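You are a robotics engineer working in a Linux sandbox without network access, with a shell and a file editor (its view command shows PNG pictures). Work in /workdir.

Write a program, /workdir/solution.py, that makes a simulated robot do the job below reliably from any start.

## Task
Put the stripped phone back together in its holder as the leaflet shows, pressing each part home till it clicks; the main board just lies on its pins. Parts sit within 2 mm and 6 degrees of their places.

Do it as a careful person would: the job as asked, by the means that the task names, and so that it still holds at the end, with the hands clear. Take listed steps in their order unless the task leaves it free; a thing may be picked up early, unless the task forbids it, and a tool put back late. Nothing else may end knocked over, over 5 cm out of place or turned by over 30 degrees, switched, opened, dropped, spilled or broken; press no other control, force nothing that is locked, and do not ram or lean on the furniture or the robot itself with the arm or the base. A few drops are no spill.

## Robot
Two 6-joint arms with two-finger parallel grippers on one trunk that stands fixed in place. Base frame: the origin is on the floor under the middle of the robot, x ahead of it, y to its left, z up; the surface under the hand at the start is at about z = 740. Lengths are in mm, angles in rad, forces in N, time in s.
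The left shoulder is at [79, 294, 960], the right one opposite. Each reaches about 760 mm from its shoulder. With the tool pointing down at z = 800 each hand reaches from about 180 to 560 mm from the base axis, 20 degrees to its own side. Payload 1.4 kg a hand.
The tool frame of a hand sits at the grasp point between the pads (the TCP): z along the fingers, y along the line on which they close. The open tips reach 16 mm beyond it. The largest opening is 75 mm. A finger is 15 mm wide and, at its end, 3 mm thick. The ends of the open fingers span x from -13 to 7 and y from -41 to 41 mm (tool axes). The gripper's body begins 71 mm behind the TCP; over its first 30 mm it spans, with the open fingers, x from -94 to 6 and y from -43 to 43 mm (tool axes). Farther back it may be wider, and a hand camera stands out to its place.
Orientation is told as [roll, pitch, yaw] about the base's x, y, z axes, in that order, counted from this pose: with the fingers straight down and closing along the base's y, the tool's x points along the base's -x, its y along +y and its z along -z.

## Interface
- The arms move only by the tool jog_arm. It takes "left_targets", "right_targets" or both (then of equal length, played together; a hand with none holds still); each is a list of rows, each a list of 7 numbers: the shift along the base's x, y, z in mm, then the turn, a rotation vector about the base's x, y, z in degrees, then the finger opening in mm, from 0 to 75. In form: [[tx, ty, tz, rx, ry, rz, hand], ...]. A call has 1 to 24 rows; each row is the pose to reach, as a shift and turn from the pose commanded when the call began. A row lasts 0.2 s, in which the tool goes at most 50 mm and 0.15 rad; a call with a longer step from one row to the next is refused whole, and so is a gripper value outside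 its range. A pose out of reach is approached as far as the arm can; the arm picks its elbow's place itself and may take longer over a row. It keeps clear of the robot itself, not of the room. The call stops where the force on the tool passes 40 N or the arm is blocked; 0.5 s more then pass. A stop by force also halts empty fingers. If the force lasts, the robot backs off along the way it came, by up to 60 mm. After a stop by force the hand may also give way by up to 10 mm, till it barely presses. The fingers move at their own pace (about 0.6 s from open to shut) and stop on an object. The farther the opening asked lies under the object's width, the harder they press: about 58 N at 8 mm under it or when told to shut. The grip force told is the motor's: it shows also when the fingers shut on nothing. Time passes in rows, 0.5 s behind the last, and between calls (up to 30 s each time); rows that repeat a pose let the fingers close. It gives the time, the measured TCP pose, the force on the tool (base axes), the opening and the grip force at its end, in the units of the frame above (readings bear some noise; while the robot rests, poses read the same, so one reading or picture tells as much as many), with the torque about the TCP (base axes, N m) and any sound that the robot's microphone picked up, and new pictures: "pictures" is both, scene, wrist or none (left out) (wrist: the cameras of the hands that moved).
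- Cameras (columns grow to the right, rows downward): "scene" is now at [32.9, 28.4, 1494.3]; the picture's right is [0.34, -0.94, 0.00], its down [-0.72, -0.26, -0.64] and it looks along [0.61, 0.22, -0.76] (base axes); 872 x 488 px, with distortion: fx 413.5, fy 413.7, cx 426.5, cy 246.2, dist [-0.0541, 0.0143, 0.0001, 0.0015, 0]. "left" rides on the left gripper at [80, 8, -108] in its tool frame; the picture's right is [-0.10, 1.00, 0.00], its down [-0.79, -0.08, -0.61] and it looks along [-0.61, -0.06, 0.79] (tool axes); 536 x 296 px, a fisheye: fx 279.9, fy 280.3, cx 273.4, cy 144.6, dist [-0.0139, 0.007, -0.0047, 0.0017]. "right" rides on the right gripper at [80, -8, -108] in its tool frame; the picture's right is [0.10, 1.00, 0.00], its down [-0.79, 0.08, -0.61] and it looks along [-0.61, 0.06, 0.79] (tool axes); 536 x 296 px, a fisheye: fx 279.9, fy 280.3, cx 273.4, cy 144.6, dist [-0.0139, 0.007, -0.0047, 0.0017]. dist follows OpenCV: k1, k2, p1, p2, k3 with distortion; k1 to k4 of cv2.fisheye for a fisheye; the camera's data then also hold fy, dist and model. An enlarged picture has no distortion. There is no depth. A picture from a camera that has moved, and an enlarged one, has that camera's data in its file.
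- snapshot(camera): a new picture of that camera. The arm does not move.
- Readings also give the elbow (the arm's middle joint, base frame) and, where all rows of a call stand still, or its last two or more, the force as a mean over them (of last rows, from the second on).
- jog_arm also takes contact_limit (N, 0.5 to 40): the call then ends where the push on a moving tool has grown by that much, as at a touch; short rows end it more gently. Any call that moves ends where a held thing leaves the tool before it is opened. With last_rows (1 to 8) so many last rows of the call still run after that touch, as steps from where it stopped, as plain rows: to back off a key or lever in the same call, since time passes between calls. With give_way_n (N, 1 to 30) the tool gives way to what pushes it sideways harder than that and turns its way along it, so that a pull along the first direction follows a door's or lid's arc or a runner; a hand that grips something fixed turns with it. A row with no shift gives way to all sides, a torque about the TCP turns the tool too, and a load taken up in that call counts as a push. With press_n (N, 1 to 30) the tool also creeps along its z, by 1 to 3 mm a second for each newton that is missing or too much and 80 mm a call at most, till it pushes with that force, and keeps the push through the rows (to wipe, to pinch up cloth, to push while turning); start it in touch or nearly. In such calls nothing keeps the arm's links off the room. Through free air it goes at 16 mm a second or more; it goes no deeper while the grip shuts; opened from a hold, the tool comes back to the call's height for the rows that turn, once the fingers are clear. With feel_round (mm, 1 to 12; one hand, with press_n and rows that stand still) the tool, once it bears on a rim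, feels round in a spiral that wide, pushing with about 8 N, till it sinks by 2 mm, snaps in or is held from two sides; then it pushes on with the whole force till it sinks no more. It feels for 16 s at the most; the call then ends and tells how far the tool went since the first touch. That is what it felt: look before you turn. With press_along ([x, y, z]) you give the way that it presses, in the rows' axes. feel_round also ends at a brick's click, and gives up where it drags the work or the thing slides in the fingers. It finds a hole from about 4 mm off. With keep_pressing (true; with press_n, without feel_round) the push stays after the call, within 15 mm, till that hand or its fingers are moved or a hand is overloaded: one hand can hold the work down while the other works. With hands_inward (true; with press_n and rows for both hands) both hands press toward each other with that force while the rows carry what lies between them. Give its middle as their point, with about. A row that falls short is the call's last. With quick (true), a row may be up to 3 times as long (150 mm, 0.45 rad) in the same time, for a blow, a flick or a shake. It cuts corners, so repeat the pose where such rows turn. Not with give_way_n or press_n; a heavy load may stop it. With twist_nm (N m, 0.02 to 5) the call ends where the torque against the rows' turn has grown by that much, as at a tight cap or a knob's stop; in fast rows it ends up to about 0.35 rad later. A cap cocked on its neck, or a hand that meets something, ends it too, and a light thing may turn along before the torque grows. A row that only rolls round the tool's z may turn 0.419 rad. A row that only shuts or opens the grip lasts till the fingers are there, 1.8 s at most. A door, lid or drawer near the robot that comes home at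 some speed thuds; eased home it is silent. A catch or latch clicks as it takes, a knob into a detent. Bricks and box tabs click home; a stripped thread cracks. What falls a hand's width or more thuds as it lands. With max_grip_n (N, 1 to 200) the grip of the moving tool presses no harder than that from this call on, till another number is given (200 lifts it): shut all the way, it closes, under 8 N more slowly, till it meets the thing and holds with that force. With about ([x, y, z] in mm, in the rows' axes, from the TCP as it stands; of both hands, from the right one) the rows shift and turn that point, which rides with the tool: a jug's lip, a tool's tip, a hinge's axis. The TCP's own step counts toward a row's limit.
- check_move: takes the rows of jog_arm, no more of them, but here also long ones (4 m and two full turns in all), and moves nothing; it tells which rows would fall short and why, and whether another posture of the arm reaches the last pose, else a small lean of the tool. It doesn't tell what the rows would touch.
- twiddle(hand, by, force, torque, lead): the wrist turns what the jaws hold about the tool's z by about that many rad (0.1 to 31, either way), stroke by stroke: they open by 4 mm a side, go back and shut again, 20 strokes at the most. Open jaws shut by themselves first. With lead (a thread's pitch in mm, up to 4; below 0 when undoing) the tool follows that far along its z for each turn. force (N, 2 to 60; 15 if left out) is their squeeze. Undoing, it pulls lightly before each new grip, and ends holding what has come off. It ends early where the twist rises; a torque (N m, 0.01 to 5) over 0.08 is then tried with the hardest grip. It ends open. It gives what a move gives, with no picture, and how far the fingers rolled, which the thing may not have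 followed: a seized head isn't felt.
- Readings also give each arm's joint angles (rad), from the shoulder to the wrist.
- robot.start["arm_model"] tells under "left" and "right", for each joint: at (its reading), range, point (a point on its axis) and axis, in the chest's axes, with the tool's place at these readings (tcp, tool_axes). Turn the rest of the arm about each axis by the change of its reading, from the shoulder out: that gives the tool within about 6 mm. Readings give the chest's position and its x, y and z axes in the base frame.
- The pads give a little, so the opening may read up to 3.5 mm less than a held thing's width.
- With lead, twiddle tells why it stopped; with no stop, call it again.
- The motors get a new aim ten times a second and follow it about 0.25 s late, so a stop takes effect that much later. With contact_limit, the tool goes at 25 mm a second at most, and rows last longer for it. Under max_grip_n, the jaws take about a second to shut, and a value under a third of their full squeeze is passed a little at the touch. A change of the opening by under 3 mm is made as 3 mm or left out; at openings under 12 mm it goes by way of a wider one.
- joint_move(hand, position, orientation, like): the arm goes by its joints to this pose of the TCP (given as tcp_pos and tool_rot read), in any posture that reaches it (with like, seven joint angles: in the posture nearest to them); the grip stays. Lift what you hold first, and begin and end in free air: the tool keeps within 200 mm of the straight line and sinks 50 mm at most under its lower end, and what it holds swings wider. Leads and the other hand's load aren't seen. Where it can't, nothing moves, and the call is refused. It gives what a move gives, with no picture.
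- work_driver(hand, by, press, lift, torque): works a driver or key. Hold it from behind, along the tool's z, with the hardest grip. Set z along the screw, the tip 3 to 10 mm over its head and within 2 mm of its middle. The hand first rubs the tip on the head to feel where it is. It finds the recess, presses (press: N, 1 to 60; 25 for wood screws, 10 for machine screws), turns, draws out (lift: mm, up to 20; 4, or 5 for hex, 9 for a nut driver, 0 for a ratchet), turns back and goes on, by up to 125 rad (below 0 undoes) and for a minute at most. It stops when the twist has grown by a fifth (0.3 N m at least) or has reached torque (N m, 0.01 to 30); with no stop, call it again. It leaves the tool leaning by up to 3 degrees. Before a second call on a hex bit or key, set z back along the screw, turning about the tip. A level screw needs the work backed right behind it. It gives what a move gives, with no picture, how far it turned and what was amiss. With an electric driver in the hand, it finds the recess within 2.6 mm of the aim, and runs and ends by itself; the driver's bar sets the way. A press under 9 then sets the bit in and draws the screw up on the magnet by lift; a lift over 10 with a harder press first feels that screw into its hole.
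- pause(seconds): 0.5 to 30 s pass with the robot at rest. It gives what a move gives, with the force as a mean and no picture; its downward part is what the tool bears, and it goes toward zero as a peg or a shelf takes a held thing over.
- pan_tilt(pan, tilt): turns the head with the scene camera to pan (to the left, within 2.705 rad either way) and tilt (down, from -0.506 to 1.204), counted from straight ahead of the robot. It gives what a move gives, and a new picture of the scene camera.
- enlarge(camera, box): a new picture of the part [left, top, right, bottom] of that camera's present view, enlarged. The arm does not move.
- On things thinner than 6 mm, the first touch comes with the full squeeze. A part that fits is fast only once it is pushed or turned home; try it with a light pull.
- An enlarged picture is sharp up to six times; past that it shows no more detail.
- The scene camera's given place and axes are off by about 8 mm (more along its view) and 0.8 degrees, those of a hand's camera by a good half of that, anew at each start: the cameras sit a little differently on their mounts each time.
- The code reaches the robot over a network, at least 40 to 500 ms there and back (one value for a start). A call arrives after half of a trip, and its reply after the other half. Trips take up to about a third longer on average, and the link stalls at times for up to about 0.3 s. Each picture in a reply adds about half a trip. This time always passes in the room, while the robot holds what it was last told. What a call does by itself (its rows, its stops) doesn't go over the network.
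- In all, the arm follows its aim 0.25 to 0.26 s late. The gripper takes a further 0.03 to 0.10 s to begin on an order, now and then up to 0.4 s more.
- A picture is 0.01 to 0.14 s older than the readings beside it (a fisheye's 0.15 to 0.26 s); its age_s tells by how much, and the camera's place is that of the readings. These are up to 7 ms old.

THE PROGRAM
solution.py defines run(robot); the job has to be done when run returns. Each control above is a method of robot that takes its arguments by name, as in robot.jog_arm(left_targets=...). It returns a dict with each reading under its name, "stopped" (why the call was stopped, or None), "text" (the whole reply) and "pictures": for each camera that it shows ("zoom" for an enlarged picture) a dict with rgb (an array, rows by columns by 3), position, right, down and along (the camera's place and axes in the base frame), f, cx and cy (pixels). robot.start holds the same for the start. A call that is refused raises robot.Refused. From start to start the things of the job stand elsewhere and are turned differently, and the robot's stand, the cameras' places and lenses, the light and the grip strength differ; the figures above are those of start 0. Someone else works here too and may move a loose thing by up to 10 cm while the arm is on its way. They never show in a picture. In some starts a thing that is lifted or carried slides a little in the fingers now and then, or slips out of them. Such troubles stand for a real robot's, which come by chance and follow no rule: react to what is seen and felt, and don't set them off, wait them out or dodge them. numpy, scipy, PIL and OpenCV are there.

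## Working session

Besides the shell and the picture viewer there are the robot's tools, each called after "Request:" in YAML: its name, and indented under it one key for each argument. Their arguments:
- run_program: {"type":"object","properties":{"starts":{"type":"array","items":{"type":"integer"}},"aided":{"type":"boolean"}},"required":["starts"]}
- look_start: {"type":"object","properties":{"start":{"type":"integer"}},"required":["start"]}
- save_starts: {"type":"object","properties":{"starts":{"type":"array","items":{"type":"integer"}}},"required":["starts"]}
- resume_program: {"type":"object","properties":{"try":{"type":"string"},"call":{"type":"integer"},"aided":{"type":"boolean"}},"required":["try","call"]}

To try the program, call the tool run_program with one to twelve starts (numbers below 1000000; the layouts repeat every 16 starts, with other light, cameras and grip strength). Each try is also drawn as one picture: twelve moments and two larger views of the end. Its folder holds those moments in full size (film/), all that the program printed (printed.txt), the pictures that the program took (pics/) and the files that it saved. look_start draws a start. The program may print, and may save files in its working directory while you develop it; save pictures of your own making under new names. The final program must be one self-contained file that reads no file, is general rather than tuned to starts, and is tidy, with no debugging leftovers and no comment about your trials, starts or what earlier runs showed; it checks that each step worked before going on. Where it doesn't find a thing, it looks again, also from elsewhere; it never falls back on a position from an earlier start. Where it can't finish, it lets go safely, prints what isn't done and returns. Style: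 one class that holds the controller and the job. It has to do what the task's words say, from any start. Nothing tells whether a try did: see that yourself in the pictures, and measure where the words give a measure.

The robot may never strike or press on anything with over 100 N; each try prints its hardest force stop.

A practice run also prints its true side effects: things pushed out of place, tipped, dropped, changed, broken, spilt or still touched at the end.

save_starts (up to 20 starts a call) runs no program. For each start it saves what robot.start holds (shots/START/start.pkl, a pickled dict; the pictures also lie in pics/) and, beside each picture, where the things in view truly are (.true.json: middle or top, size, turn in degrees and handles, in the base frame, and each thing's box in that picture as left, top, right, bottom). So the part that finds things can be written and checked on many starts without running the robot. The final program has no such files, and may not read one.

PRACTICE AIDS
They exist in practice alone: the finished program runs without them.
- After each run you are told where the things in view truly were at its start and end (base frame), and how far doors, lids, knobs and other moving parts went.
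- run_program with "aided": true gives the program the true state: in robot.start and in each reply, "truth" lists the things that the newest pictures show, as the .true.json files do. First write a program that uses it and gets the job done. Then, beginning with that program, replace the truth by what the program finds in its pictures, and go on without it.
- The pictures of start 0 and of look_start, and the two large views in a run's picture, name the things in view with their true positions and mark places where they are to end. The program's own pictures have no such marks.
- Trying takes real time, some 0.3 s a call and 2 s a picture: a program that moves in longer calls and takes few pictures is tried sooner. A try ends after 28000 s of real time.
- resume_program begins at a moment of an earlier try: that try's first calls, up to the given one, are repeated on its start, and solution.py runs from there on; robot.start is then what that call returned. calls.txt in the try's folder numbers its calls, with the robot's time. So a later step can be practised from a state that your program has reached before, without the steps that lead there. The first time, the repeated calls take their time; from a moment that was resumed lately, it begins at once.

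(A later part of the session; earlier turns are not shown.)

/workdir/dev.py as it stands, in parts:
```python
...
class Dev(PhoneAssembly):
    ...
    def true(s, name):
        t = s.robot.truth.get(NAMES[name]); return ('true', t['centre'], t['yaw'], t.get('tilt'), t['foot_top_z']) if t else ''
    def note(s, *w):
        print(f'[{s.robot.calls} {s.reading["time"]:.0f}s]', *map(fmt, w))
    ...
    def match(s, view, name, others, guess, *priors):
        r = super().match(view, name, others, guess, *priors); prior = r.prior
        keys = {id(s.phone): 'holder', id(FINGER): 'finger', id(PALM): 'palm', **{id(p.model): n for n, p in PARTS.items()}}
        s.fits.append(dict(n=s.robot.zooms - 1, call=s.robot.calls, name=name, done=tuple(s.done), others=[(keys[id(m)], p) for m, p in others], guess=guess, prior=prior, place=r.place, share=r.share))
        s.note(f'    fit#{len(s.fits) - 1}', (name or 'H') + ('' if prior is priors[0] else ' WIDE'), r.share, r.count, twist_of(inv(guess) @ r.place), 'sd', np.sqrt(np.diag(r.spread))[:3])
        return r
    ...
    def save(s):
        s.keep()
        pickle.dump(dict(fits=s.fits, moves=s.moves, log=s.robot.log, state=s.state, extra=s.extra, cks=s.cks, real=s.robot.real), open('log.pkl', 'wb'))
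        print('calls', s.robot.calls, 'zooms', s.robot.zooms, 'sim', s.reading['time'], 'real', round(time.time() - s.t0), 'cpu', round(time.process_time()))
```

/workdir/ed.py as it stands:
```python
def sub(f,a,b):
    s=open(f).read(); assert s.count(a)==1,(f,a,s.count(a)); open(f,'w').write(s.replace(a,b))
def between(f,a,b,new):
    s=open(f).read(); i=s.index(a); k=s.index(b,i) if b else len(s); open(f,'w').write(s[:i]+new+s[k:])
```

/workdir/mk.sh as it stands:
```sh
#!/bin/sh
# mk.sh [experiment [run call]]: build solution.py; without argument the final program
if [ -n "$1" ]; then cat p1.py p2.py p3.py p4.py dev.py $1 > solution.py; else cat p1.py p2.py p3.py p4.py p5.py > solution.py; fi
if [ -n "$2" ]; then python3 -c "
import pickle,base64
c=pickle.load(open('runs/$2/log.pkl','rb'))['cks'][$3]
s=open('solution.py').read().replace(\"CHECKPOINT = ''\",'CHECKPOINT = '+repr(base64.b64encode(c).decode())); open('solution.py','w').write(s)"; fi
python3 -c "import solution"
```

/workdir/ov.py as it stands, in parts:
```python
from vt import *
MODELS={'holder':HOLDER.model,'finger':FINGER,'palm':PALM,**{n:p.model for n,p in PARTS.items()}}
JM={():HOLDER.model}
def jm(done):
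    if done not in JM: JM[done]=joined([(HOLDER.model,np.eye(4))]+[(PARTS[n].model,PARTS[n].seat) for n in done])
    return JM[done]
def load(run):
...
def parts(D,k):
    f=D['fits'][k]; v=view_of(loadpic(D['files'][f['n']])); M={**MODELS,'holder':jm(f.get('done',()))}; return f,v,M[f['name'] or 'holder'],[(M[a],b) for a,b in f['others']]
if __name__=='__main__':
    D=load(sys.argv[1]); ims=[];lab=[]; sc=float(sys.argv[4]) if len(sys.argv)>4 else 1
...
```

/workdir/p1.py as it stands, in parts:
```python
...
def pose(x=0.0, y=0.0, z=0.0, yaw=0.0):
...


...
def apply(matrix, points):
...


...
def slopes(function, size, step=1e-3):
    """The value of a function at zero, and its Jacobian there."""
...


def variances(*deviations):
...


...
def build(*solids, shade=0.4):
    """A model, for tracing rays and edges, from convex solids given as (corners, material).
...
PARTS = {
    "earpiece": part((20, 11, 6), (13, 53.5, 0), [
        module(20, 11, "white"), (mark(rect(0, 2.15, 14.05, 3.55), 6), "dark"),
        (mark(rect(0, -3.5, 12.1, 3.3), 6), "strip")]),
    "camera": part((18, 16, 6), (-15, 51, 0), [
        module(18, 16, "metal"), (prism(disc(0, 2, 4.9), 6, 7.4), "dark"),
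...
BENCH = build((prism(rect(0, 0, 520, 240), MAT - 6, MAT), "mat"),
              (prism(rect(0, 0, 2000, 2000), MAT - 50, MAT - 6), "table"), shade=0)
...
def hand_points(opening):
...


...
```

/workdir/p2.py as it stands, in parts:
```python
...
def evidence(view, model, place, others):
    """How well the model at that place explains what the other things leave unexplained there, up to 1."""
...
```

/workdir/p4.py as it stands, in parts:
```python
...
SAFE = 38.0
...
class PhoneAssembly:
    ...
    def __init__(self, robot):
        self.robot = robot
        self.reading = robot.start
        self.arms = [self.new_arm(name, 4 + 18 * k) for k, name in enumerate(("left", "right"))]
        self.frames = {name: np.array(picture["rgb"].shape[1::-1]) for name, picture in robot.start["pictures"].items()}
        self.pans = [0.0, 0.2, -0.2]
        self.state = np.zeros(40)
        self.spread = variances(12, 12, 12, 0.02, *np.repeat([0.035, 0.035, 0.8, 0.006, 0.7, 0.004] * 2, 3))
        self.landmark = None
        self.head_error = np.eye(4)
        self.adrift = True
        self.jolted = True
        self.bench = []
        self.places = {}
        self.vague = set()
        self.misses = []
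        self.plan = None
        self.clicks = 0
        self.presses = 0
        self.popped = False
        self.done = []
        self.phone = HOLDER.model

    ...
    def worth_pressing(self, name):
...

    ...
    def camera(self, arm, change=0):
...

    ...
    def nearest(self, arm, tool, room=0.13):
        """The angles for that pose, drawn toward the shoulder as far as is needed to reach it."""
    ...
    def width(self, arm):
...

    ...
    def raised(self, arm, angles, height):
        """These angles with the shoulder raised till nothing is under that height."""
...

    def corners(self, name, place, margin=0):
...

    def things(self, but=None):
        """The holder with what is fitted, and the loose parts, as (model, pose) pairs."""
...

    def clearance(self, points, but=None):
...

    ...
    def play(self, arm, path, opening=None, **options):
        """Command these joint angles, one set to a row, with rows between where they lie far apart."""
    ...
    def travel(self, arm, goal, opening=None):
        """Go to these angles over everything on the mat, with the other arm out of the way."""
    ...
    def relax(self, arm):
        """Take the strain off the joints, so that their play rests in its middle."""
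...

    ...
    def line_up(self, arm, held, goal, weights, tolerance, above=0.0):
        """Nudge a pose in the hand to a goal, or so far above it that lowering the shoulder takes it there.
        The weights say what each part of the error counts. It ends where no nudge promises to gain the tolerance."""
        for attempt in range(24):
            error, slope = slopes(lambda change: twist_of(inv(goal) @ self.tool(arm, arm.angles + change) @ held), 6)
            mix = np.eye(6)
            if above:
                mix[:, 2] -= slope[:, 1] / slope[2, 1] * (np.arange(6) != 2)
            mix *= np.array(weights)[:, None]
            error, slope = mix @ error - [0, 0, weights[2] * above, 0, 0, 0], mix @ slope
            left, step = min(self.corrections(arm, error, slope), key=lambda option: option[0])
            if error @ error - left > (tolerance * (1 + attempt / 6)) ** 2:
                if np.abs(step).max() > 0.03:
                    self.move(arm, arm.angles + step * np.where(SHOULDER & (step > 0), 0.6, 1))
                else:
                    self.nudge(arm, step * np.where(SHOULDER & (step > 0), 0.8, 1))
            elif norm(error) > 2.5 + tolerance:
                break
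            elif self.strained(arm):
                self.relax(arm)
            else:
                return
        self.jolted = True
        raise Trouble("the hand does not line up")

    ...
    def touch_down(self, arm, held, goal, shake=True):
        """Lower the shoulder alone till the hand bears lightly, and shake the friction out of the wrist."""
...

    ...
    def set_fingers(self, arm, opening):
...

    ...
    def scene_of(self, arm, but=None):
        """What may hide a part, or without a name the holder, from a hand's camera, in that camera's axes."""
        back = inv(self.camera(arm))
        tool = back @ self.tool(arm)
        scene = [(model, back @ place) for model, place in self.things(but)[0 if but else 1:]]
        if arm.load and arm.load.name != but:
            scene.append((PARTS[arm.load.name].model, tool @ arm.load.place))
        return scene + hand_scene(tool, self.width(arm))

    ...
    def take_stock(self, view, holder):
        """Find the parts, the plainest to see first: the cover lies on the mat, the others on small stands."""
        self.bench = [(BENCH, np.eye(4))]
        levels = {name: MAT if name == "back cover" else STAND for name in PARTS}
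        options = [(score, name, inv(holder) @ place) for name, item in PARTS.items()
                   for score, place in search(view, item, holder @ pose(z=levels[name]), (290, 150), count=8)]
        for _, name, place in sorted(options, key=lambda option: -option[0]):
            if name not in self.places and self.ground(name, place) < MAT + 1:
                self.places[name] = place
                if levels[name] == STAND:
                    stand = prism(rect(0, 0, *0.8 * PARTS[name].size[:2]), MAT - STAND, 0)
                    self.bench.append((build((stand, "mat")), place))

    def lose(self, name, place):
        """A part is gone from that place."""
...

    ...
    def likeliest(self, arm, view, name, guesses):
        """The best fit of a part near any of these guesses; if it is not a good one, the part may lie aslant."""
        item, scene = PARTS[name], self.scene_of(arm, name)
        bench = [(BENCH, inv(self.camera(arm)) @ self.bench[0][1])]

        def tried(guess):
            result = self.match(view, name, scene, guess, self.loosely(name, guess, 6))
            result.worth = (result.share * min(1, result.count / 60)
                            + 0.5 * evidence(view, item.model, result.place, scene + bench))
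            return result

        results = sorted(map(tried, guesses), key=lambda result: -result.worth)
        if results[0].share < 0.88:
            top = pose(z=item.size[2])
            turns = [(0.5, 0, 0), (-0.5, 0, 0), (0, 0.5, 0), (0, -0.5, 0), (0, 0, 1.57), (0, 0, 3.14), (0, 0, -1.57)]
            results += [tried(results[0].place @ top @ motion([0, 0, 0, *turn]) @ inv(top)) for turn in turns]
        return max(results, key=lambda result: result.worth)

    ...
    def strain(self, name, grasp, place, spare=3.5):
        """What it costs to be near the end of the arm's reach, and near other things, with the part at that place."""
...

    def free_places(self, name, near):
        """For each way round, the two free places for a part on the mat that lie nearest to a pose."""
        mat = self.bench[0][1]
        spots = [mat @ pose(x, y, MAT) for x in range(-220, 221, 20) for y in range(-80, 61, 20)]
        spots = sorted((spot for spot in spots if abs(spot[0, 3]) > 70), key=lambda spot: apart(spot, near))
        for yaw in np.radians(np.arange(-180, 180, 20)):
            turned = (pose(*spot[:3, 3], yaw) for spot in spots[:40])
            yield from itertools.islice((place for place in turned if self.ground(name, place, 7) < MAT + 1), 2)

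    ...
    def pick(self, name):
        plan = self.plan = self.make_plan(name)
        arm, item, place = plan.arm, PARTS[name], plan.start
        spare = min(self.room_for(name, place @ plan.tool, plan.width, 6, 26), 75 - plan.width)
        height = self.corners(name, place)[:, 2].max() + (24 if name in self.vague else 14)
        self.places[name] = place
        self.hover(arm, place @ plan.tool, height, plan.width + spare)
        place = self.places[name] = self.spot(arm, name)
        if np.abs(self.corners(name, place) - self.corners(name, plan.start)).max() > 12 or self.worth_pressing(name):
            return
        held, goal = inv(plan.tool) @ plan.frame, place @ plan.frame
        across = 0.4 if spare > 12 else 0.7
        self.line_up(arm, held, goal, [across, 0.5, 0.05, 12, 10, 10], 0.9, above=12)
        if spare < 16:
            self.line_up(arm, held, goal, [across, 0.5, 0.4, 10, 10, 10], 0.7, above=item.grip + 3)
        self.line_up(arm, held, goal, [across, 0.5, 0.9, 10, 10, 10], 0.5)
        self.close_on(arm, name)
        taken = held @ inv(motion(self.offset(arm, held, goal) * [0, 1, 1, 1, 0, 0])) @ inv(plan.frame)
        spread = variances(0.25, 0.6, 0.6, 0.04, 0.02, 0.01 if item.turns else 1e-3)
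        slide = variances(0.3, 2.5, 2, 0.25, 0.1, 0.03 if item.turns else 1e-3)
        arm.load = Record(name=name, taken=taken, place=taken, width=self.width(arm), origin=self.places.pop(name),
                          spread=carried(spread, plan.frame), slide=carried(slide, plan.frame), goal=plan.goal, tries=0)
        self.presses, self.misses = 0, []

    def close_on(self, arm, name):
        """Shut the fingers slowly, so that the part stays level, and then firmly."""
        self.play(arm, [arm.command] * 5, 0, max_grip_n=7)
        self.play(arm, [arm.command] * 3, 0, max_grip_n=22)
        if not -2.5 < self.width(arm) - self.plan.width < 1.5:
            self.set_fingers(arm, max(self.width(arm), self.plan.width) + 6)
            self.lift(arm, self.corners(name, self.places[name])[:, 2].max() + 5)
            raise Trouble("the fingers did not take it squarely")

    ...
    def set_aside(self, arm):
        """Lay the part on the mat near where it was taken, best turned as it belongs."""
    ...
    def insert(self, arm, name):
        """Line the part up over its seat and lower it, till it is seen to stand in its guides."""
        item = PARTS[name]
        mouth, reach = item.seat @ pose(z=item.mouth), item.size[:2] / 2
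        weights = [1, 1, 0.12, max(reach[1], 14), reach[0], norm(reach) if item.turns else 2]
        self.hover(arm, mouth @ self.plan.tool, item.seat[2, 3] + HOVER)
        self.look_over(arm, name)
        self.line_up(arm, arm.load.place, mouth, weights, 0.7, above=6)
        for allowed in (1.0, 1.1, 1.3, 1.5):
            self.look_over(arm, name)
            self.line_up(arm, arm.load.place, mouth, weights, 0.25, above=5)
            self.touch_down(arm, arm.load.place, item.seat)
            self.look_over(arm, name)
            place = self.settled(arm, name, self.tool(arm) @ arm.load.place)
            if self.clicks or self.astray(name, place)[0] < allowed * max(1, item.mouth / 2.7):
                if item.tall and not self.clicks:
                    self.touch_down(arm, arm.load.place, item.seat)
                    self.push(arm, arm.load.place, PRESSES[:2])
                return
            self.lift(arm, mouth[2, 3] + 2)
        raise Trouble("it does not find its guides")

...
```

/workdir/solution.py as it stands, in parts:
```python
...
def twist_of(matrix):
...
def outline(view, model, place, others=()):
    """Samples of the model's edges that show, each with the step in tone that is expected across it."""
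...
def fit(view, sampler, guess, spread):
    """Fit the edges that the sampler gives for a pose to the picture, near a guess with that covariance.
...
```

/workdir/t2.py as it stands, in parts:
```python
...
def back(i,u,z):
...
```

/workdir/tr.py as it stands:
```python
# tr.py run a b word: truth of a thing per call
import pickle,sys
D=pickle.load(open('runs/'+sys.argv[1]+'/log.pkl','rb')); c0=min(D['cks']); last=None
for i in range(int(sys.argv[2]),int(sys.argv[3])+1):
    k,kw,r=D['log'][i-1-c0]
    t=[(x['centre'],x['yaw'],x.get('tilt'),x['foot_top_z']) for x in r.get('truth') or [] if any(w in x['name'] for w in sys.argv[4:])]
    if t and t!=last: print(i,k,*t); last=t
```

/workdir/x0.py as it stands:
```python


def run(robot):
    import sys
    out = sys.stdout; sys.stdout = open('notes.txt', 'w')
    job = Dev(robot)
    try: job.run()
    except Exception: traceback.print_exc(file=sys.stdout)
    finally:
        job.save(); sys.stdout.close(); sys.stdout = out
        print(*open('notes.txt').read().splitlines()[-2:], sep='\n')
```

```bash
cd /workdir && cat > bo.py <<'EOF'
# bo.py runs...: refit part fits with the bench among the others
from ov import *
import solution, time
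np.set_printoptions(precision=1,suppress=True,linewidth=200)
class U(pickle.Unpickler):
    def find_class(s,m,n):
        return super().find_class(m,n)
for r in sys.argv[1:]:
    D=load('runs/'+r); rows=[]
    for k,f in enumerate(D['fits']):
        if not f['name'] or f['share']<0.55: continue
        ck=pickle.loads(D['cks'][max(c for c in D['cks'] if c<=f['call'])])
        f,v,m,o=parts(D,k); back=[p for a,p in f['others'] if a=='holder'][0]
        bench=[(Record(**{**vars(mm),'shade':0}),back@p) for mm,p in ck['bench']]
        a=fit(v,lambda p:outline(v,m,p,o),f['guess'],f['prior']); b=fit(v,lambda p:outline(v,m,p,o+bench),f['guess'],f['prior'])
        d=twist_of(inv(a.place)@b.place)*[1,1,1,57,57,57]; rows.append((b.share-a.share,norm(d[:3])))
        if abs(b.share-a.share)>0.06 or norm(d[:3])>0.6: print(r,k,f['name'],'%.2f/%d -> %.2f/%d'%(a.share,a.count,b.share,b.count),d,'z',round((inv(back)@a.place)[2,3],1),round((inv(back)@b.place)[2,3],1))
    print(r,len(rows),np.mean(rows,0).round(3).tolist())
EOF
./mk.sh x0.py; time python3 bo.py 027_start63 027_start52 027_start53 027_start57
```

```text
027_start63 9 earpiece 0.88/120 -> 0.95/112 [ 0. -0.  0.  0. -0. -0.] z 13.5 13.5
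027_start63 65 shield 0.96/113 -> 0.94/114 [ 0.  -1.2  0.5 -0.3 -0.   0. ] z 28.9 29.3
027_start63 67 shield 0.57/76 -> 0.57/74 [ 0.8  2.4 -1.2 -2.1  0.2  0.3] z 30.2 28.8
027_start63 68 shield 0.83/111 -> 0.65/113 [ 0.3 -0.2 -0.7 -4.5  1.3  3.6] z 38.8 38.1
027_start63 70 shield 0.77/78 -> 0.86/78 [-0.  -0.   0.   0.1  0.1  0. ] z 11.4 11.4
027_start63 74 shield 0.73/78 -> 0.65/78 [ 0.3  0.4 -0.3 -0.8 -0.2 -0.3] z 19.1 18.8
027_start63 78 shield 0.58/77 -> 0.72/78 [-0.1 -0.2 -0.7 -5.1 -0.8  0. ] z 19.6 18.8
027_start63 86 shield 0.75/113 -> 0.95/115 [ 0.4  1.9 -1.5 -3.1  1.   2.4] z 28.6 27.1
027_start63 87 shield 0.72/67 -> 0.73/81 [  1.8 -21.6   6.9   6.3   0.3   1. ] z -31.2 -20.4
027_start63 88 shield 0.71/75 -> 0.96/55 [-0.  0. -0.  0. -0. -0.] z -31.4 -31.5
027_start63 89 shield 0.57/53 -> 0.00/0 [-0.2  0.2  1.6  1.2 12.9 -3.5] z -32.0 -30.5
027_start63 92 shield 0.80/49 -> 0.87/23 [-0.7  4.6  2.3  2.2  0.1  0.1] z -31.9 -34.3
027_start63 93 shield 0.72/68 -> 0.00/0 [-1.9 -0.5  0.7 -0.  28.5 -0.1] z -31.5 -30.7
027_start63 94 shield 0.70/67 -> 0.49/67 [ 2.  -0.6  0.2 -0.2 -0.9 -2.1] z -31.6 -31.2
027_start63 97 shield 0.56/59 -> 0.65/57 [-0.8 -4.  -0.2  0.4  0.1 -1.9] z -26.8 -27.2
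027_start63 101 shield 0.73/83 -> 0.92/52 [ 0.   0.1 -0.1  0.2  0.   0.2] z -31.5 -31.6
027_start63 104 shield 0.61/92 -> 0.98/51 [ -0.3  -5.6   3.5 -43.6  -1.7   0.1] z -30.5 -31.9
027_start63 105 shield 0.62/81 -> 0.94/51 [ 0.   0.2 -1.4 12.1  0.3  0.4] z -30.1 -31.5
027_start63 106 shield 0.58/78 -> 0.00/0 [ -4.5 -11.3   7.    5.9  29.6   3.3] z -39.1 -31.0
027_start63 108 shield 0.55/60 -> 0.50/38 [ 0.9 -0.4  0.2  3.  -2.3  5.8] z -34.2 -34.3
027_start63 109 shield 0.73/83 -> 0.92/52 [-0.  -0.1 -0.1 -0.2 -0.   0.2] z -31.5 -31.6
027_start63 111 shield 0.73/83 -> 0.92/52 [ 0.   0.1 -0.1  0.2  0.   0.2] z -31.5 -31.6
027_start63 112 shield 0.67/152 -> 0.95/82 [ 0.  0. -0.  0. -0.  0.] z -31.0 -31.1
027_start63 113 shield 0.71/75 -> 1.00/40 [-0.  -0.2  0.   0.1 -0.  -0.1] z -31.3 -31.2
027_start63 114 shield 0.59/54 -> 0.61/31 [ 3.5  0.5 -1.5  6.4  4.3  3.1] z -28.0 -28.7
027_start63 115 shield 0.59/49 -> 0.00/0 [ 1.9 10.7 -3.  -1.  -2.2  7.6] z -27.6 -30.5
027_start63 119 shield 0.71/75 -> 0.38/50 [-5.6 -1.1  2.7  1.8  6.4 -3.1] z -31.4 -28.7
027_start63 120 shield 0.67/75 -> 0.69/52 [ 0.6 -9.1  4.6 -1.9 -0.1 -0.7] z -31.5 -27.0
027_start63 122 shield 0.71/75 -> 1.00/40 [ 0.   0.2  0.1 -0.1  0.  -0.1] z -31.3 -31.2
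027_start63 125 shield 0.69/72 -> 0.97/40 [-0.   0.  -0.   0.1 -0.   0. ] z -31.2 -31.3
027_start63 129 shield 0.56/72 -> 0.90/29 [  0.9  -1.9  -3.  -20.2  -9.5  -5.3] z -28.8 -32.5
027_start63 132 shield 0.59/61 -> 0.38/24 [  1.8   0.   -2.7  10.2 -19.7  -0.4] z -31.3 -34.0
027_start63 134 shield 0.71/72 -> 0.95/41 [-0.   0.  -0.  -0.1  0.   0. ] z -31.4 -31.4
027_start63 136 shield 0.71/72 -> 0.95/41 [-0.   0.  -0.  -0.1 -0.   0. ] z -31.4 -31.4
027_start63 137 shield 0.66/144 -> 0.95/73 [-0.   0.1 -0.1  0.1 -0.1 -0.1] z -30.9 -30.9
027_start63 138 shield 0.69/68 -> 1.00/35 [-0.  -0.3  0.1  0.   0.1  0.2] z -31.4 -31.3
027_start63 139 shield 0.69/68 -> 1.00/34 [-0.  -0.2  0.1  0.1  0.   0.1] z -31.4 -31.3
027_start63 140 shield 0.80/30 -> 0.00/0 [-3.   0.3  1.3 10.8  3.1 -1.7] z -31.6 -30.5
027_start63 144 shield 0.64/69 -> 0.28/43 [ 1.1  4.4 -3.9 -9.  13.1 -2.1] z -27.2 -30.3
027_start63 145 shield 0.59/71 -> 0.97/36 [-2.9  1.7 -0.9  0.5  2.2  4.6] z -30.4 -31.4
027_start63 147 shield 0.69/68 -> 1.00/34 [ 0.   0.2  0.1 -0.1 -0.   0. ] z -31.4 -31.3
027_start63 149 shield 0.69/68 -> 1.00/34 [-0.  -0.2  0.1  0.1  0.   0. ] z -31.4 -31.3
027_start63 150 shield 0.68/151 -> 0.96/82 [-0.   0.  -0.   0.  -0.  -0.1] z -31.4 -31.4
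027_start63 151 shield 0.66/67 -> 1.00/39 [ 0.  -2.6 -0.5 10.8  0.1 -0. ] z -31.7 -31.8
027_start63 152 shield 0.66/67 -> 1.00/39 [ 0.  -2.4 -0.6 10.8  0.1  0. ] z -31.6 -31.8
027_start63 156 shield 0.67/46 -> 0.96/24 [-0.6  3.2  1.2 -0.7 -0.7  1.8] z -33.4 -35.1
027_start63 157 shield 0.57/63 -> 0.00/0 [-1.5 -5.5  2.6 -0.8 28.2 -1.1] z -34.7 -31.2
027_start63 158 shield 0.64/67 -> 0.59/56 [ 2.7 -8.9  3.2 -2.4 -1.7 -5.7] z -31.9 -27.1
027_start63 160 shield 0.64/67 -> 0.73/52 [-0.  -0.1 -0.  -0.  -0.   0.2] z -31.8 -31.9
027_start63 162 shield 0.64/67 -> 0.75/52 [ 0.   0.1 -0.   0.   0.   0.2] z -31.8 -31.9
027_start63 103 [0.022, 1.436]
027_start52 9 earpiece 0.79/124 -> 0.99/97 [-0.  -0.1  0.  -0.   0.   0. ] z 18.4 18.4
027_start52 30 camera 0.70/98 -> 0.79/98 [ 0.  -0.   0.   0.1 -0.  -0.1] z 16.2 16.2
027_start52 78 shield 0.86/81 -> 0.94/81 [ 0.  -0.   0.   0.1 -0.1 -0. ] z 11.6 11.6
027_start52 48 [0.007, 0.012]
027_start53 9 earpiece 0.76/127 -> 0.95/96 [-0.  -0.1  0.  -0.2 -0.  -0. ] z 15.6 15.6
027_start53 15 earpiece 0.80/121 -> 1.00/94 [-0.  -0.   0.  -0.1  0.  -0. ] z 10.6 10.6
027_start53 19 earpiece 0.78/118 -> 0.96/122 [-0.1  0.1  0.1  1.3  1.5  0.4] z 1.6 1.7
027_start53 22 camera 0.71/98 -> 0.81/98 [-0.   0.  -0.   0.1 -0.1 -0.1] z 11.3 11.3
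027_start53 78 shield 0.70/84 -> 0.79/84 [-0.   0.1 -0.  -0.1 -0.1  0.1] z 17.6 17.6
027_start53 48 [0.02, 0.02]
027_start57 28 camera 0.67/97 -> 0.77/96 [-0.  -0.8 -0.3 -5.3  0.7 -0.5] z 7.1 6.7
027_start57 32 camera 0.76/99 -> 0.83/96 [ 0.1 -0.6 -0.4 -5.2 -0.7 -0.3] z 7.6 7.2
027_start57 42 camera 0.74/98 -> 0.74/96 [-0.1 -0.6 -0.3 -4.7  0.1  0.3] z 7.4 7.1
027_start57 54 camera 0.74/96 -> 0.91/92 [-0.   0.   0.2  1.7 -0.2  0.2] z 0.9 1.1
027_start57 100 shield 0.84/77 -> 0.98/56 [ 0. -0.  0.  0.  0. -0.] z -30.7 -30.7
027_start57 101 shield 0.86/77 -> 0.98/56 [ 0. -0.  0.  0.  0.  0.] z -30.7 -30.7
027_start57 103 shield 0.56/61 -> 0.33/42 [-0.3  0.7 -0.2 -4.1 -0.2  7.1] z -30.7 -31.0
027_start57 105 shield 0.74/73 -> 0.71/68 [-0.   0.6 -0.3  0.1  0.   0. ] z -30.5 -30.9
027_start57 106 shield 0.84/77 -> 0.31/54 [-0.5  1.2  1.3 12.7 14.1 -1. ] z -30.8 -29.5
027_start57 107 shield 0.86/77 -> 0.60/80 [ 6.2 -5.4  3.9 -1.4 -1.4 -1. ] z -30.8 -26.9
027_start57 108 shield 0.56/54 -> 0.62/24 [ 0.6 -0.4  0.6 -0.6 -2.8 -1.5] z -33.4 -33.0
027_start57 109 shield 0.84/77 -> 0.98/56 [-0.  0.  0. -0. -0. -0.] z -30.7 -30.7
027_start57 110 shield 0.57/54 -> 0.62/24 [-0.5  0.4  0.6  0.6  2.7 -1.7] z -33.5 -33.1
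027_start57 111 shield 0.84/77 -> 0.98/56 [ 0. -0. -0.  0.  0. -0.] z -30.7 -30.7
027_start57 68 [0.0, 0.256]
real	0m30.560s
user	1m0.015s
sys	0m0.447s
```

```bash
cd /workdir && python3 - <<'EOF'
from ed import *
f='p4.py'
sub(f,'''        scene = [(model, back @ place) for model, place in self.things(but)[0 if but else 1:]]
''','''        things = self.things(but) + self.bench if but else self.things()[1:]
        scene = [(model, back @ place) for model, place in things]
''')
sub(f,'''"""What may hide a part, or without a name the holder, from a hand's camera, in that camera's axes."""''','''"""What a hand's camera sees besides a part, or without a name besides the holder, in that camera's axes."""''')
sub(f,'''self.bench.append((build((stand, "mat")), place))''','''self.bench.append((build((stand, "mat"), shade=0), place))''')
sub(f,'''        item, scene = PARTS[name], self.scene_of(arm, name)
        bench = [(BENCH, inv(self.camera(arm)) @ self.bench[0][1])]
''','''        item, scene = PARTS[name], self.scene_of(arm, name)
''')
sub(f,'''            result.worth = (result.share * min(1, result.count / 60)
                            + 0.5 * evidence(view, item.model, result.place, scene + bench))
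''','''            explained = evidence(view, item.model, result.place, scene)
            result.worth = result.share * min(1, result.count / 45) + 0.5 * explained
''')
sub(f,'''        for attempt in range(24):
            error, slope = slopes(lambda change: twist_of(inv(goal) @ self.tool(arm, arm.angles + change) @ held), 6)''','''        known = arm.friction.copy()
        for attempt in range(24):
            error, slope = slopes(lambda change: twist_of(inv(goal) @ self.tool(arm, arm.angles + change) @ held), 6)''')
sub(f,'''            else:
                return
        self.jolted = True
''','''            else:
                # So many nudges mean an obstacle, which tells nothing about the friction.
                arm.friction = known if attempt > 12 else arm.friction
                return
        self.jolted = True
''')
sub(f,'''        if np.abs(self.corners(name, place) - self.corners(name, plan.start)).max() > 12 or self.worth_pressing(name):
            return
''','''        if self.worth_pressing(name) or self.outdated(name, plan):
            return
''')
sub(f,'''        if spare < 16:
            self.line_up(arm, held, goal, [across, 0.5, 0.4, 10, 10, 10], 0.7, above=item.grip + 3)
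        self.line_up(arm, held, goal, [across, 0.5, 0.9, 10, 10, 10], 0.5)
''','''        grounded = self.clearance(apply(pose(z=-1) @ place @ plan.tool, hand_points(self.width(arm))), name) < 0
        if spare < 16 or grounded:
            self.line_up(arm, held, goal, [across, 0.5, 0.4, 10, 10, 10], 0.7, above=item.grip + 3)
        if grounded:
            self.touch_down(arm, held, goal, shake=False)
            self.relax(arm)
        else:
            self.line_up(arm, held, goal, [across, 0.5, 0.9, 10, 10, 10], 0.5)
''')
sub(f,'''    def free_places(self, name, near):''','''    def outdated(self, name, plan):
        """Whether the part lies too differently from what a plan took for granted."""
        place = self.places[name]
        return (np.abs(self.corners(name, place) - self.corners(name, plan.start)).max() > 12
                or self.strain(name, plan, place, 6) > self.strain(name, plan, plan.start, 6) + 4)

    def free_places(self, name, near):''')
sub(f,"self.play(arm, [arm.command] * 5, 0, max_grip_n=7)","self.play(arm, [arm.command] * 10, 0, max_grip_n=3)")
sub(f,"for allowed in (1.0, 1.1, 1.3, 1.5):","for allowed in (1.0, 1.2, 1.5, 1.9):")
sub(f,"slide = variances(0.3, 2.5, 2, 0.25, 0.1, 0.03","slide = variances(0.3, 2.5, 2, 0.25, 0.13, 0.03")
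sub('dev.py',"others=[(keys[id(m)], p) for m, p in others]","others=[(keys.get(id(m), m), p) for m, p in others]")
sub('ov.py',"[(M[a],b) for a,b in f['others']]","[(M[a] if isinstance(a,str) else a,b) for a,b in f['others']]")
sub('bo.py',"if a=='holder'","if isinstance(a,str) and a=='holder'")
EOF
cat > x6.py <<'EOF'


class X(Dev):
    """Every part is first dropped or laid aside."""
    MODES = {}
    def deliver(s, arm):
        name = arm.load.name; seen = s.__dict__.setdefault('seen', set())
        if name in seen: return super().deliver(arm)
        seen.add(name); mode = s.MODES.get(name, 'aside')
        s.note('=====', name, mode)
        if mode == 'aside': return s.set_aside(arm)
        start = s.tool(arm); end = PARTS[name].seat @ s.plan.tool
        tool = start.copy(); tool[:3, 3] += mode * (end[:3, 3] - start[:3, 3])
        s.travel(arm, s.raised(arm, s.nearest(arm, tool, 0), SAFE if mode else 0))
        place = s.tool(arm) @ arm.load.place; arm.load = None
        s.set_fingers(arm, s.width(arm) + 4); s.set_fingers(arm, 0)
        s.note('DROPPED', twist_of(place), s.true(name))
        s.lose(name, place)


def run(robot):
    import sys
    out = sys.stdout; sys.stdout = open('notes.txt', 'w')
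    job = X(robot)
    try: job.run()
    except Exception: traceback.print_exc(file=sys.stdout)
    finally:
        job.save(); sys.stdout.close(); sys.stdout = out
        print(*open('notes.txt').read().splitlines()[-2:], sep='\n')
EOF
./mk.sh x6.py
```

```text
(no output)
```

Request:
run_program:
  starts: [64,65]
  aided: true

```text
start 64: the program ran to its end; ended at 1003 s after 627 calls; force stops 0; side effects: none; picture: runs/030_start64/film.png
truly, at the start (base frame, mm): main board middle [464.0, 155.0, 756.0], turned -80.0 degrees; processor shield middle [535.0, 80.0, 756.0], turned -58.0 degrees; camera unit middle [595.0, 80.0, 758.0], turned -108.0 degrees; earpiece unit middle [600.0, -130.0, 757.0], turned -78.0 degrees; charging port unit middle [540.0, -133.0, 757.0], turned -160.0 degrees; loudspeaker unit middle [480.0, -130.0, 757.0], turned -65.0 degrees; vibration motor middle [475.0, 80.0, 757.0], turned -90.0 degrees; slim battery middle [560.0, -210.0, 757.0], turned -106.0 degrees; back cover middle [578.0, 165.0, 751.0], turned -90.0 degrees; clamped phone frame middle [530.0, -25.0, 765.0], turned -90.0 degrees; beige job board middle [530.0, -25.0, 748.0], turned -90.0 degrees
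truly, at the end (base frame, mm): main board middle [572.0, -35.0, 781.0], turned -91.0 degrees; processor shield middle [572.0, -35.0, 783.0], turned -92.0 degrees; camera unit middle [595.0, -20.0, 781.0], turned -91.0 degrees; earpiece unit middle [598.0, -48.0, 780.0], turned -91.0 degrees; charging port unit middle [492.0, -34.0, 780.0], turned -91.0 degrees; loudspeaker unit middle [493.0, -52.0, 780.0], turned -89.0 degrees; vibration motor middle [492.0, -17.0, 780.0], turned -93.0 degrees; slim battery middle [531.0, -35.0, 781.0], turned -91.0 degrees; back cover middle [544.0, -35.0, 782.0], turned -91.0 degrees
The phone is back together.
calls 627 zooms 93 sim 1002.6 real 1381 cpu 130

start 65: the program ran to its end; ended at 1097 s after 587 calls; force stops 0; side effects: none; picture: runs/030_start65/film.png
truly, at the start (base frame, mm): main board middle [464.0, 155.0, 756.0], turned -80.0 degrees; processor shield middle [535.0, 80.0, 756.0], turned -58.0 degrees; camera unit middle [595.0, 80.0, 758.0], turned -108.0 degrees; earpiece unit middle [600.0, -130.0, 757.0], turned -78.0 degrees; charging port unit middle [540.0, -133.0, 757.0], turned -160.0 degrees; loudspeaker unit middle [480.0, -130.0, 757.0], turned -65.0 degrees; vibration motor middle [475.0, 80.0, 757.0], turned -90.0 degrees; slim battery middle [560.0, -210.0, 757.0], turned -106.0 degrees; back cover middle [578.0, 165.0, 751.0], turned -90.0 degrees; clamped phone frame middle [530.0, -25.0, 765.0], turned -90.0 degrees; beige job board middle [530.0, -25.0, 748.0], turned -90.0 degrees
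truly, at the end (base frame, mm): main board middle [559.0, -25.0, 781.0], turned -90.0 degrees; processor shield middle [559.0, -25.0, 783.0], turned -91.0 degrees; camera unit middle [582.0, -10.0, 781.0], turned -90.0 degrees; earpiece unit middle [584.0, -38.0, 780.0], turned -90.0 degrees; charging port unit middle [479.0, -25.0, 780.0], turned -90.0 degrees; loudspeaker unit middle [480.0, -42.0, 780.0], turned -90.0 degrees; slim battery middle [518.0, -25.0, 781.0], turned -90.0 degrees; back cover middle [531.0, -25.0, 782.0], turned -90.0 degrees
The phone is back together.
calls 587 zooms 69 sim 1097.1 real 1403 cpu 95
```

```bash
cd /workdir && python3 st.py 030; python3 tr.py 030_start64 1 627 "phone frame" "job board"; grep -n "With the" runs/030_start6*/notes.txt; grep gripped runs/030_start6*/notes.txt | cut -c6-140
```

```text
030_start64 The phone is back together. calls 627 zooms 93 sim 1002.6 real 1381 cpu 130
    earpi 0+94 GdGdid! | camer 94+61 GdGdid! | port 155+66 GdGdid! | motor 221+64 GddGdid! | louds 285+66 GdGdid! | board 351+54 GddGdi | shiel 405+68 GddGdid! | batte 473+103 Gd<lost>F<lost>F<lost>F<lost>F<lost>F<lost>F<lost>FGdd! | cover 576+49 GdGdd!
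030_start65 The phone is back together. calls 587 zooms 69 sim 1097.1 real 1403 cpu 95
    earpi 0+100 GdGdid! | camer 100+64 GdGdid! | port 164+62 GdGdid! | motor 226+72 GdGdid! | louds 298+57 GdGdid! | board 355+55 GddGdi | shiel 410+58 GddGdid! | batte 468+55 GdGdd! | cover 523+62 GdGdd!
1 joint_move ([530.0, -25.0, 765.0], -90.0, 0, [746.0, 784.0]) ([530.0, -25.0, 748.0], -90.0, 0, [740.0, 757.0])
48 jog_arm ([530.0, -25.0, 748.0], -90.0, 0, [740.0, 757.0]) ([530.0, -25.0, 765.0], -90.0, 0, [746.0, 784.0])
51 jog_arm ([530.0, -25.0, 765.0], -90.0, 0, [746.0, 784.0]) ([530.0, -25.0, 748.0], -90.0, 0, [740.0, 757.0])
56 jog_arm ([530.0, -25.0, 748.0], -90.0, 0, [740.0, 757.0]) ([530.0, -25.0, 765.0], -90.0, 0, [746.0, 784.0])
62 jog_arm ([530.0, -25.0, 765.0], -90.0, 0, [746.0, 784.0]) ([530.0, -25.0, 748.0], -90.0, 0, [740.0, 757.0])
175 jog_arm ([530.0, -25.0, 748.0], -90.0, 0, [740.0, 757.0]) ([530.0, -25.0, 765.0], -90.0, 0, [746.0, 784.0])
178 jog_arm ([530.0, -25.0, 765.0], -90.0, 0, [746.0, 784.0]) ([530.0, -25.0, 748.0], -90.0, 0, [740.0, 757.0])
479 jog_arm ([530.0, -25.0, 748.0], -90.0, 0, [740.0, 757.0]) ([530.0, -25.0, 765.0], -90.0, 0, [746.0, 784.0])
490 jog_arm ([530.0, -25.0, 765.0], -90.0, 0, [746.0, 784.0]) ([530.0, -25.0, 748.0], -90.0, 0, [740.0, 757.0])
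553 jog_arm ([530.0, -25.0, 748.0], -90.0, 0, [740.0, 757.0]) ([530.0, -25.0, 765.0], -90.0, 0, [746.0, 784.0])
558 jog_arm ([530.0, -25.0, 765.0], -90.0, 0, [746.0, 784.0]) ([530.0, -25.0, 748.0], -90.0, 0, [740.0, 757.0])
575 jog_arm ([531.0, -25.0, 765.0], -90.0, 0, [746.0, 784.0]) ([530.0, -25.0, 748.0], -90.0, 0, [740.0, 757.0])
623 jog_arm ([531.0, -25.0, 766.0], -90.0, 1, [746.0, 785.0]) ([530.0, -25.0, 748.0], -90.0, 0, [740.0, 757.0])
624 jog_arm ([544.0, -35.0, 766.0], -91.0, 1, [746.0, 787.0]) ([531.0, -25.0, 748.0], -90.0, 0, [740.0, 757.0])
625 jog_arm ([544.0, -35.0, 765.0], -91.0, 0, [746.0, 784.0]) ([531.0, -25.0, 748.0], -90.0, 0, [740.0, 757.0])
runs/030_start64/notes.txt:337:With the battery: it is not where it was.
runs/030_start64/notes.txt:354:With the battery: it is not where it was.
runs/030_start64/notes.txt:371:With the battery: it is not where it was.
runs/030_start64/notes.txt:388:With the battery: it is not where it was.
runs/030_start64/notes.txt:405:With the battery: it is not where it was.
runs/030_start64/notes.txt:422:With the battery: it is not where it was.
runs/030_start64/notes.txt:439:With the battery: it is not where it was.
030_start64/notes.txt:[44 78s]   gripped [(19.7, 4.1), (19.1, 17.2)] [0.7 -1.2 0.8 -0.1 0.8 0.3]
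030_start64/notes.txt:[61 104s]   gripped [(19.4, 6.5), (19.0, 20.5)] [1.8 1.2 0.3 0.2 1.4 -0.3]
030_start64/notes.txt:[108 172s]   gripped [(17.4, 6.2), (17.0, 20.4)] [-1.0 -0.7 0.4 0.1 -0.5 0.1]
030_start64/notes.txt:[128 203s]   gripped [(17.4, 6.4), (17.0, 20.6)] [-0.9 -0.2 -0.7 0.3 1.0 0.1]
030_start64/notes.txt:[171 267s]   gripped [(15.6, 6.7), (15.1, 20.3)] [0.4 0.9 -1.1 -1.6 1.7 -0.2]
030_start64/notes.txt:[190 298s]   gripped [(14.6, 6.1), (14.0, 19.9)] [0.5 -1.0 0.2 1.5 -0.9 0.3]
030_start64/notes.txt:[235 363s]   gripped [(11.0, 7.1), (10.6, 25.0)] [-0.1 -0.8 -0.2 1.0 -1.1 -0.2]
030_start64/notes.txt:[255 392s]   gripped [(11.0, 7.1), (10.6, 21.1)] [-1.9 -1.1 -1.7 -1.1 0.4 0.6]
030_start64/notes.txt:[300 459s]   gripped [(16.6, 6.2), (16.0, 20.2)] [-1.5 0.8 0.5 3.2 0.3 -0.1]
030_start64/notes.txt:[319 488s]   gripped [(16.6, 6.2), (16.1, 20.5)] [-0.2 1.8 -0.2 -0.9 -2.2 0.4]
030_start64/notes.txt:[363 552s]   gripped [(47.5, 6.6), (47.0, 20.5)] [-0.3 -0.4 -0.1 0.7 -0.2 0.0]
030_start64/notes.txt:[382 583s]   gripped [(47.4, 7.2), (46.9, 20.4)] [0.1 -0.4 0.5 0.5 0.5 0.2]
030_start64/notes.txt:[419 638s]   gripped [(29.8, 6.8), (29.3, 20.8)] [-0.4 -0.3 0.2 0.4 0.6 0.3]
030_start64/notes.txt:[438 689s]   gripped [(29.9, 6.3), (29.4, 20.9)] [-0.3 0.4 0.3 0.8 0.1 -0.6]
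030_start64/notes.txt:[483 747s]   gripped [(43.4, 7.0), (43.0, 19.8)] [0.4 0.6 0.3 1.0 1.0 -0.1]
030_start64/notes.txt:[557 893s]   gripped [(43.8, 3.3), (43.1, 17.3)] [0.9 0.7 -0.7 0.0 0.5 -0.4]
030_start64/notes.txt:[588 942s]   gripped [(57.7, 6.7), (57.4, 20.6)] [-1.4 0.5 1.0 -0.3 -2.1 0.3]
030_start64/notes.txt:[605 967s]   gripped [(57.8, 4.8), (57.4, 17.0)] [-1.1 0.1 -0.1 -0.3 0.2 0.0]
030_start65/notes.txt:[53 110s]   gripped [(19.4, 7.4), (19.0, 18.4)] [0.9 -1.3 0.4 -1.0 0.7 -0.1]
030_start65/notes.txt:[69 140s]   gripped [(19.4, 5.0), (19.0, 20.2)] [0.2 -0.1 0.3 0.5 -0.0 -0.2]
030_start65/notes.txt:[116 222s]   gripped [(17.5, 5.7), (17.0, 19.8)] [0.8 -0.9 -1.0 0.4 -0.4 -0.3]
030_start65/notes.txt:[131 252s]   gripped [(17.8, 3.6), (17.0, 20.3)] [1.2 0.2 0.5 -0.1 -1.4 -0.3]
030_start65/notes.txt:[176 333s]   gripped [(14.8, 3.2), (14.2, 19.3)] [0.0 -0.7 0.2 2.0 0.2 -0.0]
030_start65/notes.txt:[198 374s]   gripped [(15.7, 2.9), (15.0, 19.3)] [-0.5 0.4 1.2 1.2 0.3 -0.1]
030_start65/notes.txt:[240 450s]   gripped [(11.2, 5.2), (10.6, 21.8)] [0.1 0.2 -0.5 0.1 -1.4 0.6]
030_start65/notes.txt:[264 498s]   gripped [(10.7, 17.8), (10.6, 26.9)] [1.0 0.8 -0.2 0.9 0.0 -1.1]
030_start65/notes.txt:[310 589s]   gripped [(16.6, 5.1), (16.0, 20.1)] [-0.2 0.9 0.5 1.5 -0.6 -0.7]
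030_start65/notes.txt:[328 622s]   gripped [(16.6, 5.6), (16.0, 20.0)] [0.8 -1.2 0.6 2.8 -0.7 -0.2]
030_start65/notes.txt:[368 693s]   gripped [(47.5, 5.3), (47.0, 20.3)] [-0.3 0.6 -0.2 2.3 1.0 0.1]
030_start65/notes.txt:[388 731s]   gripped [(47.4, 6.3), (47.0, 17.8)] [0.2 -0.0 0.5 0.6 0.4 0.8]
030_start65/notes.txt:[421 785s]   gripped [(29.8, 3.8), (29.4, 18.0)] [0.7 -1.2 0.3 -1.5 -1.2 -0.4]
030_start65/notes.txt:[440 834s]   gripped [(29.8, 6.6), (29.4, 18.2)] [0.0 -0.2 -0.8 0.6 0.9 -0.1]
030_start65/notes.txt:[482 909s]   gripped [(43.8, 2.1), (43.0, 18.9)] [-0.0 0.2 0.4 1.0 -0.0 0.0]
030_start65/notes.txt:[500 943s]   gripped [(43.7, 3.6), (43.0, 19.9)] [-0.0 -0.8 0.0 -0.6 0.1 0.2]
030_start65/notes.txt:[537 1012s]   gripped [(57.8, 6.5), (57.4, 18.2)] [0.3 0.7 -1.2 0.5 -0.3 -0.3]
030_start65/notes.txt:[557 1047s]   gripped [(57.8, 3.4), (57.4, 20.0)] [-1.8 -0.3 0.6 -0.7 -1.5 0.4]
```

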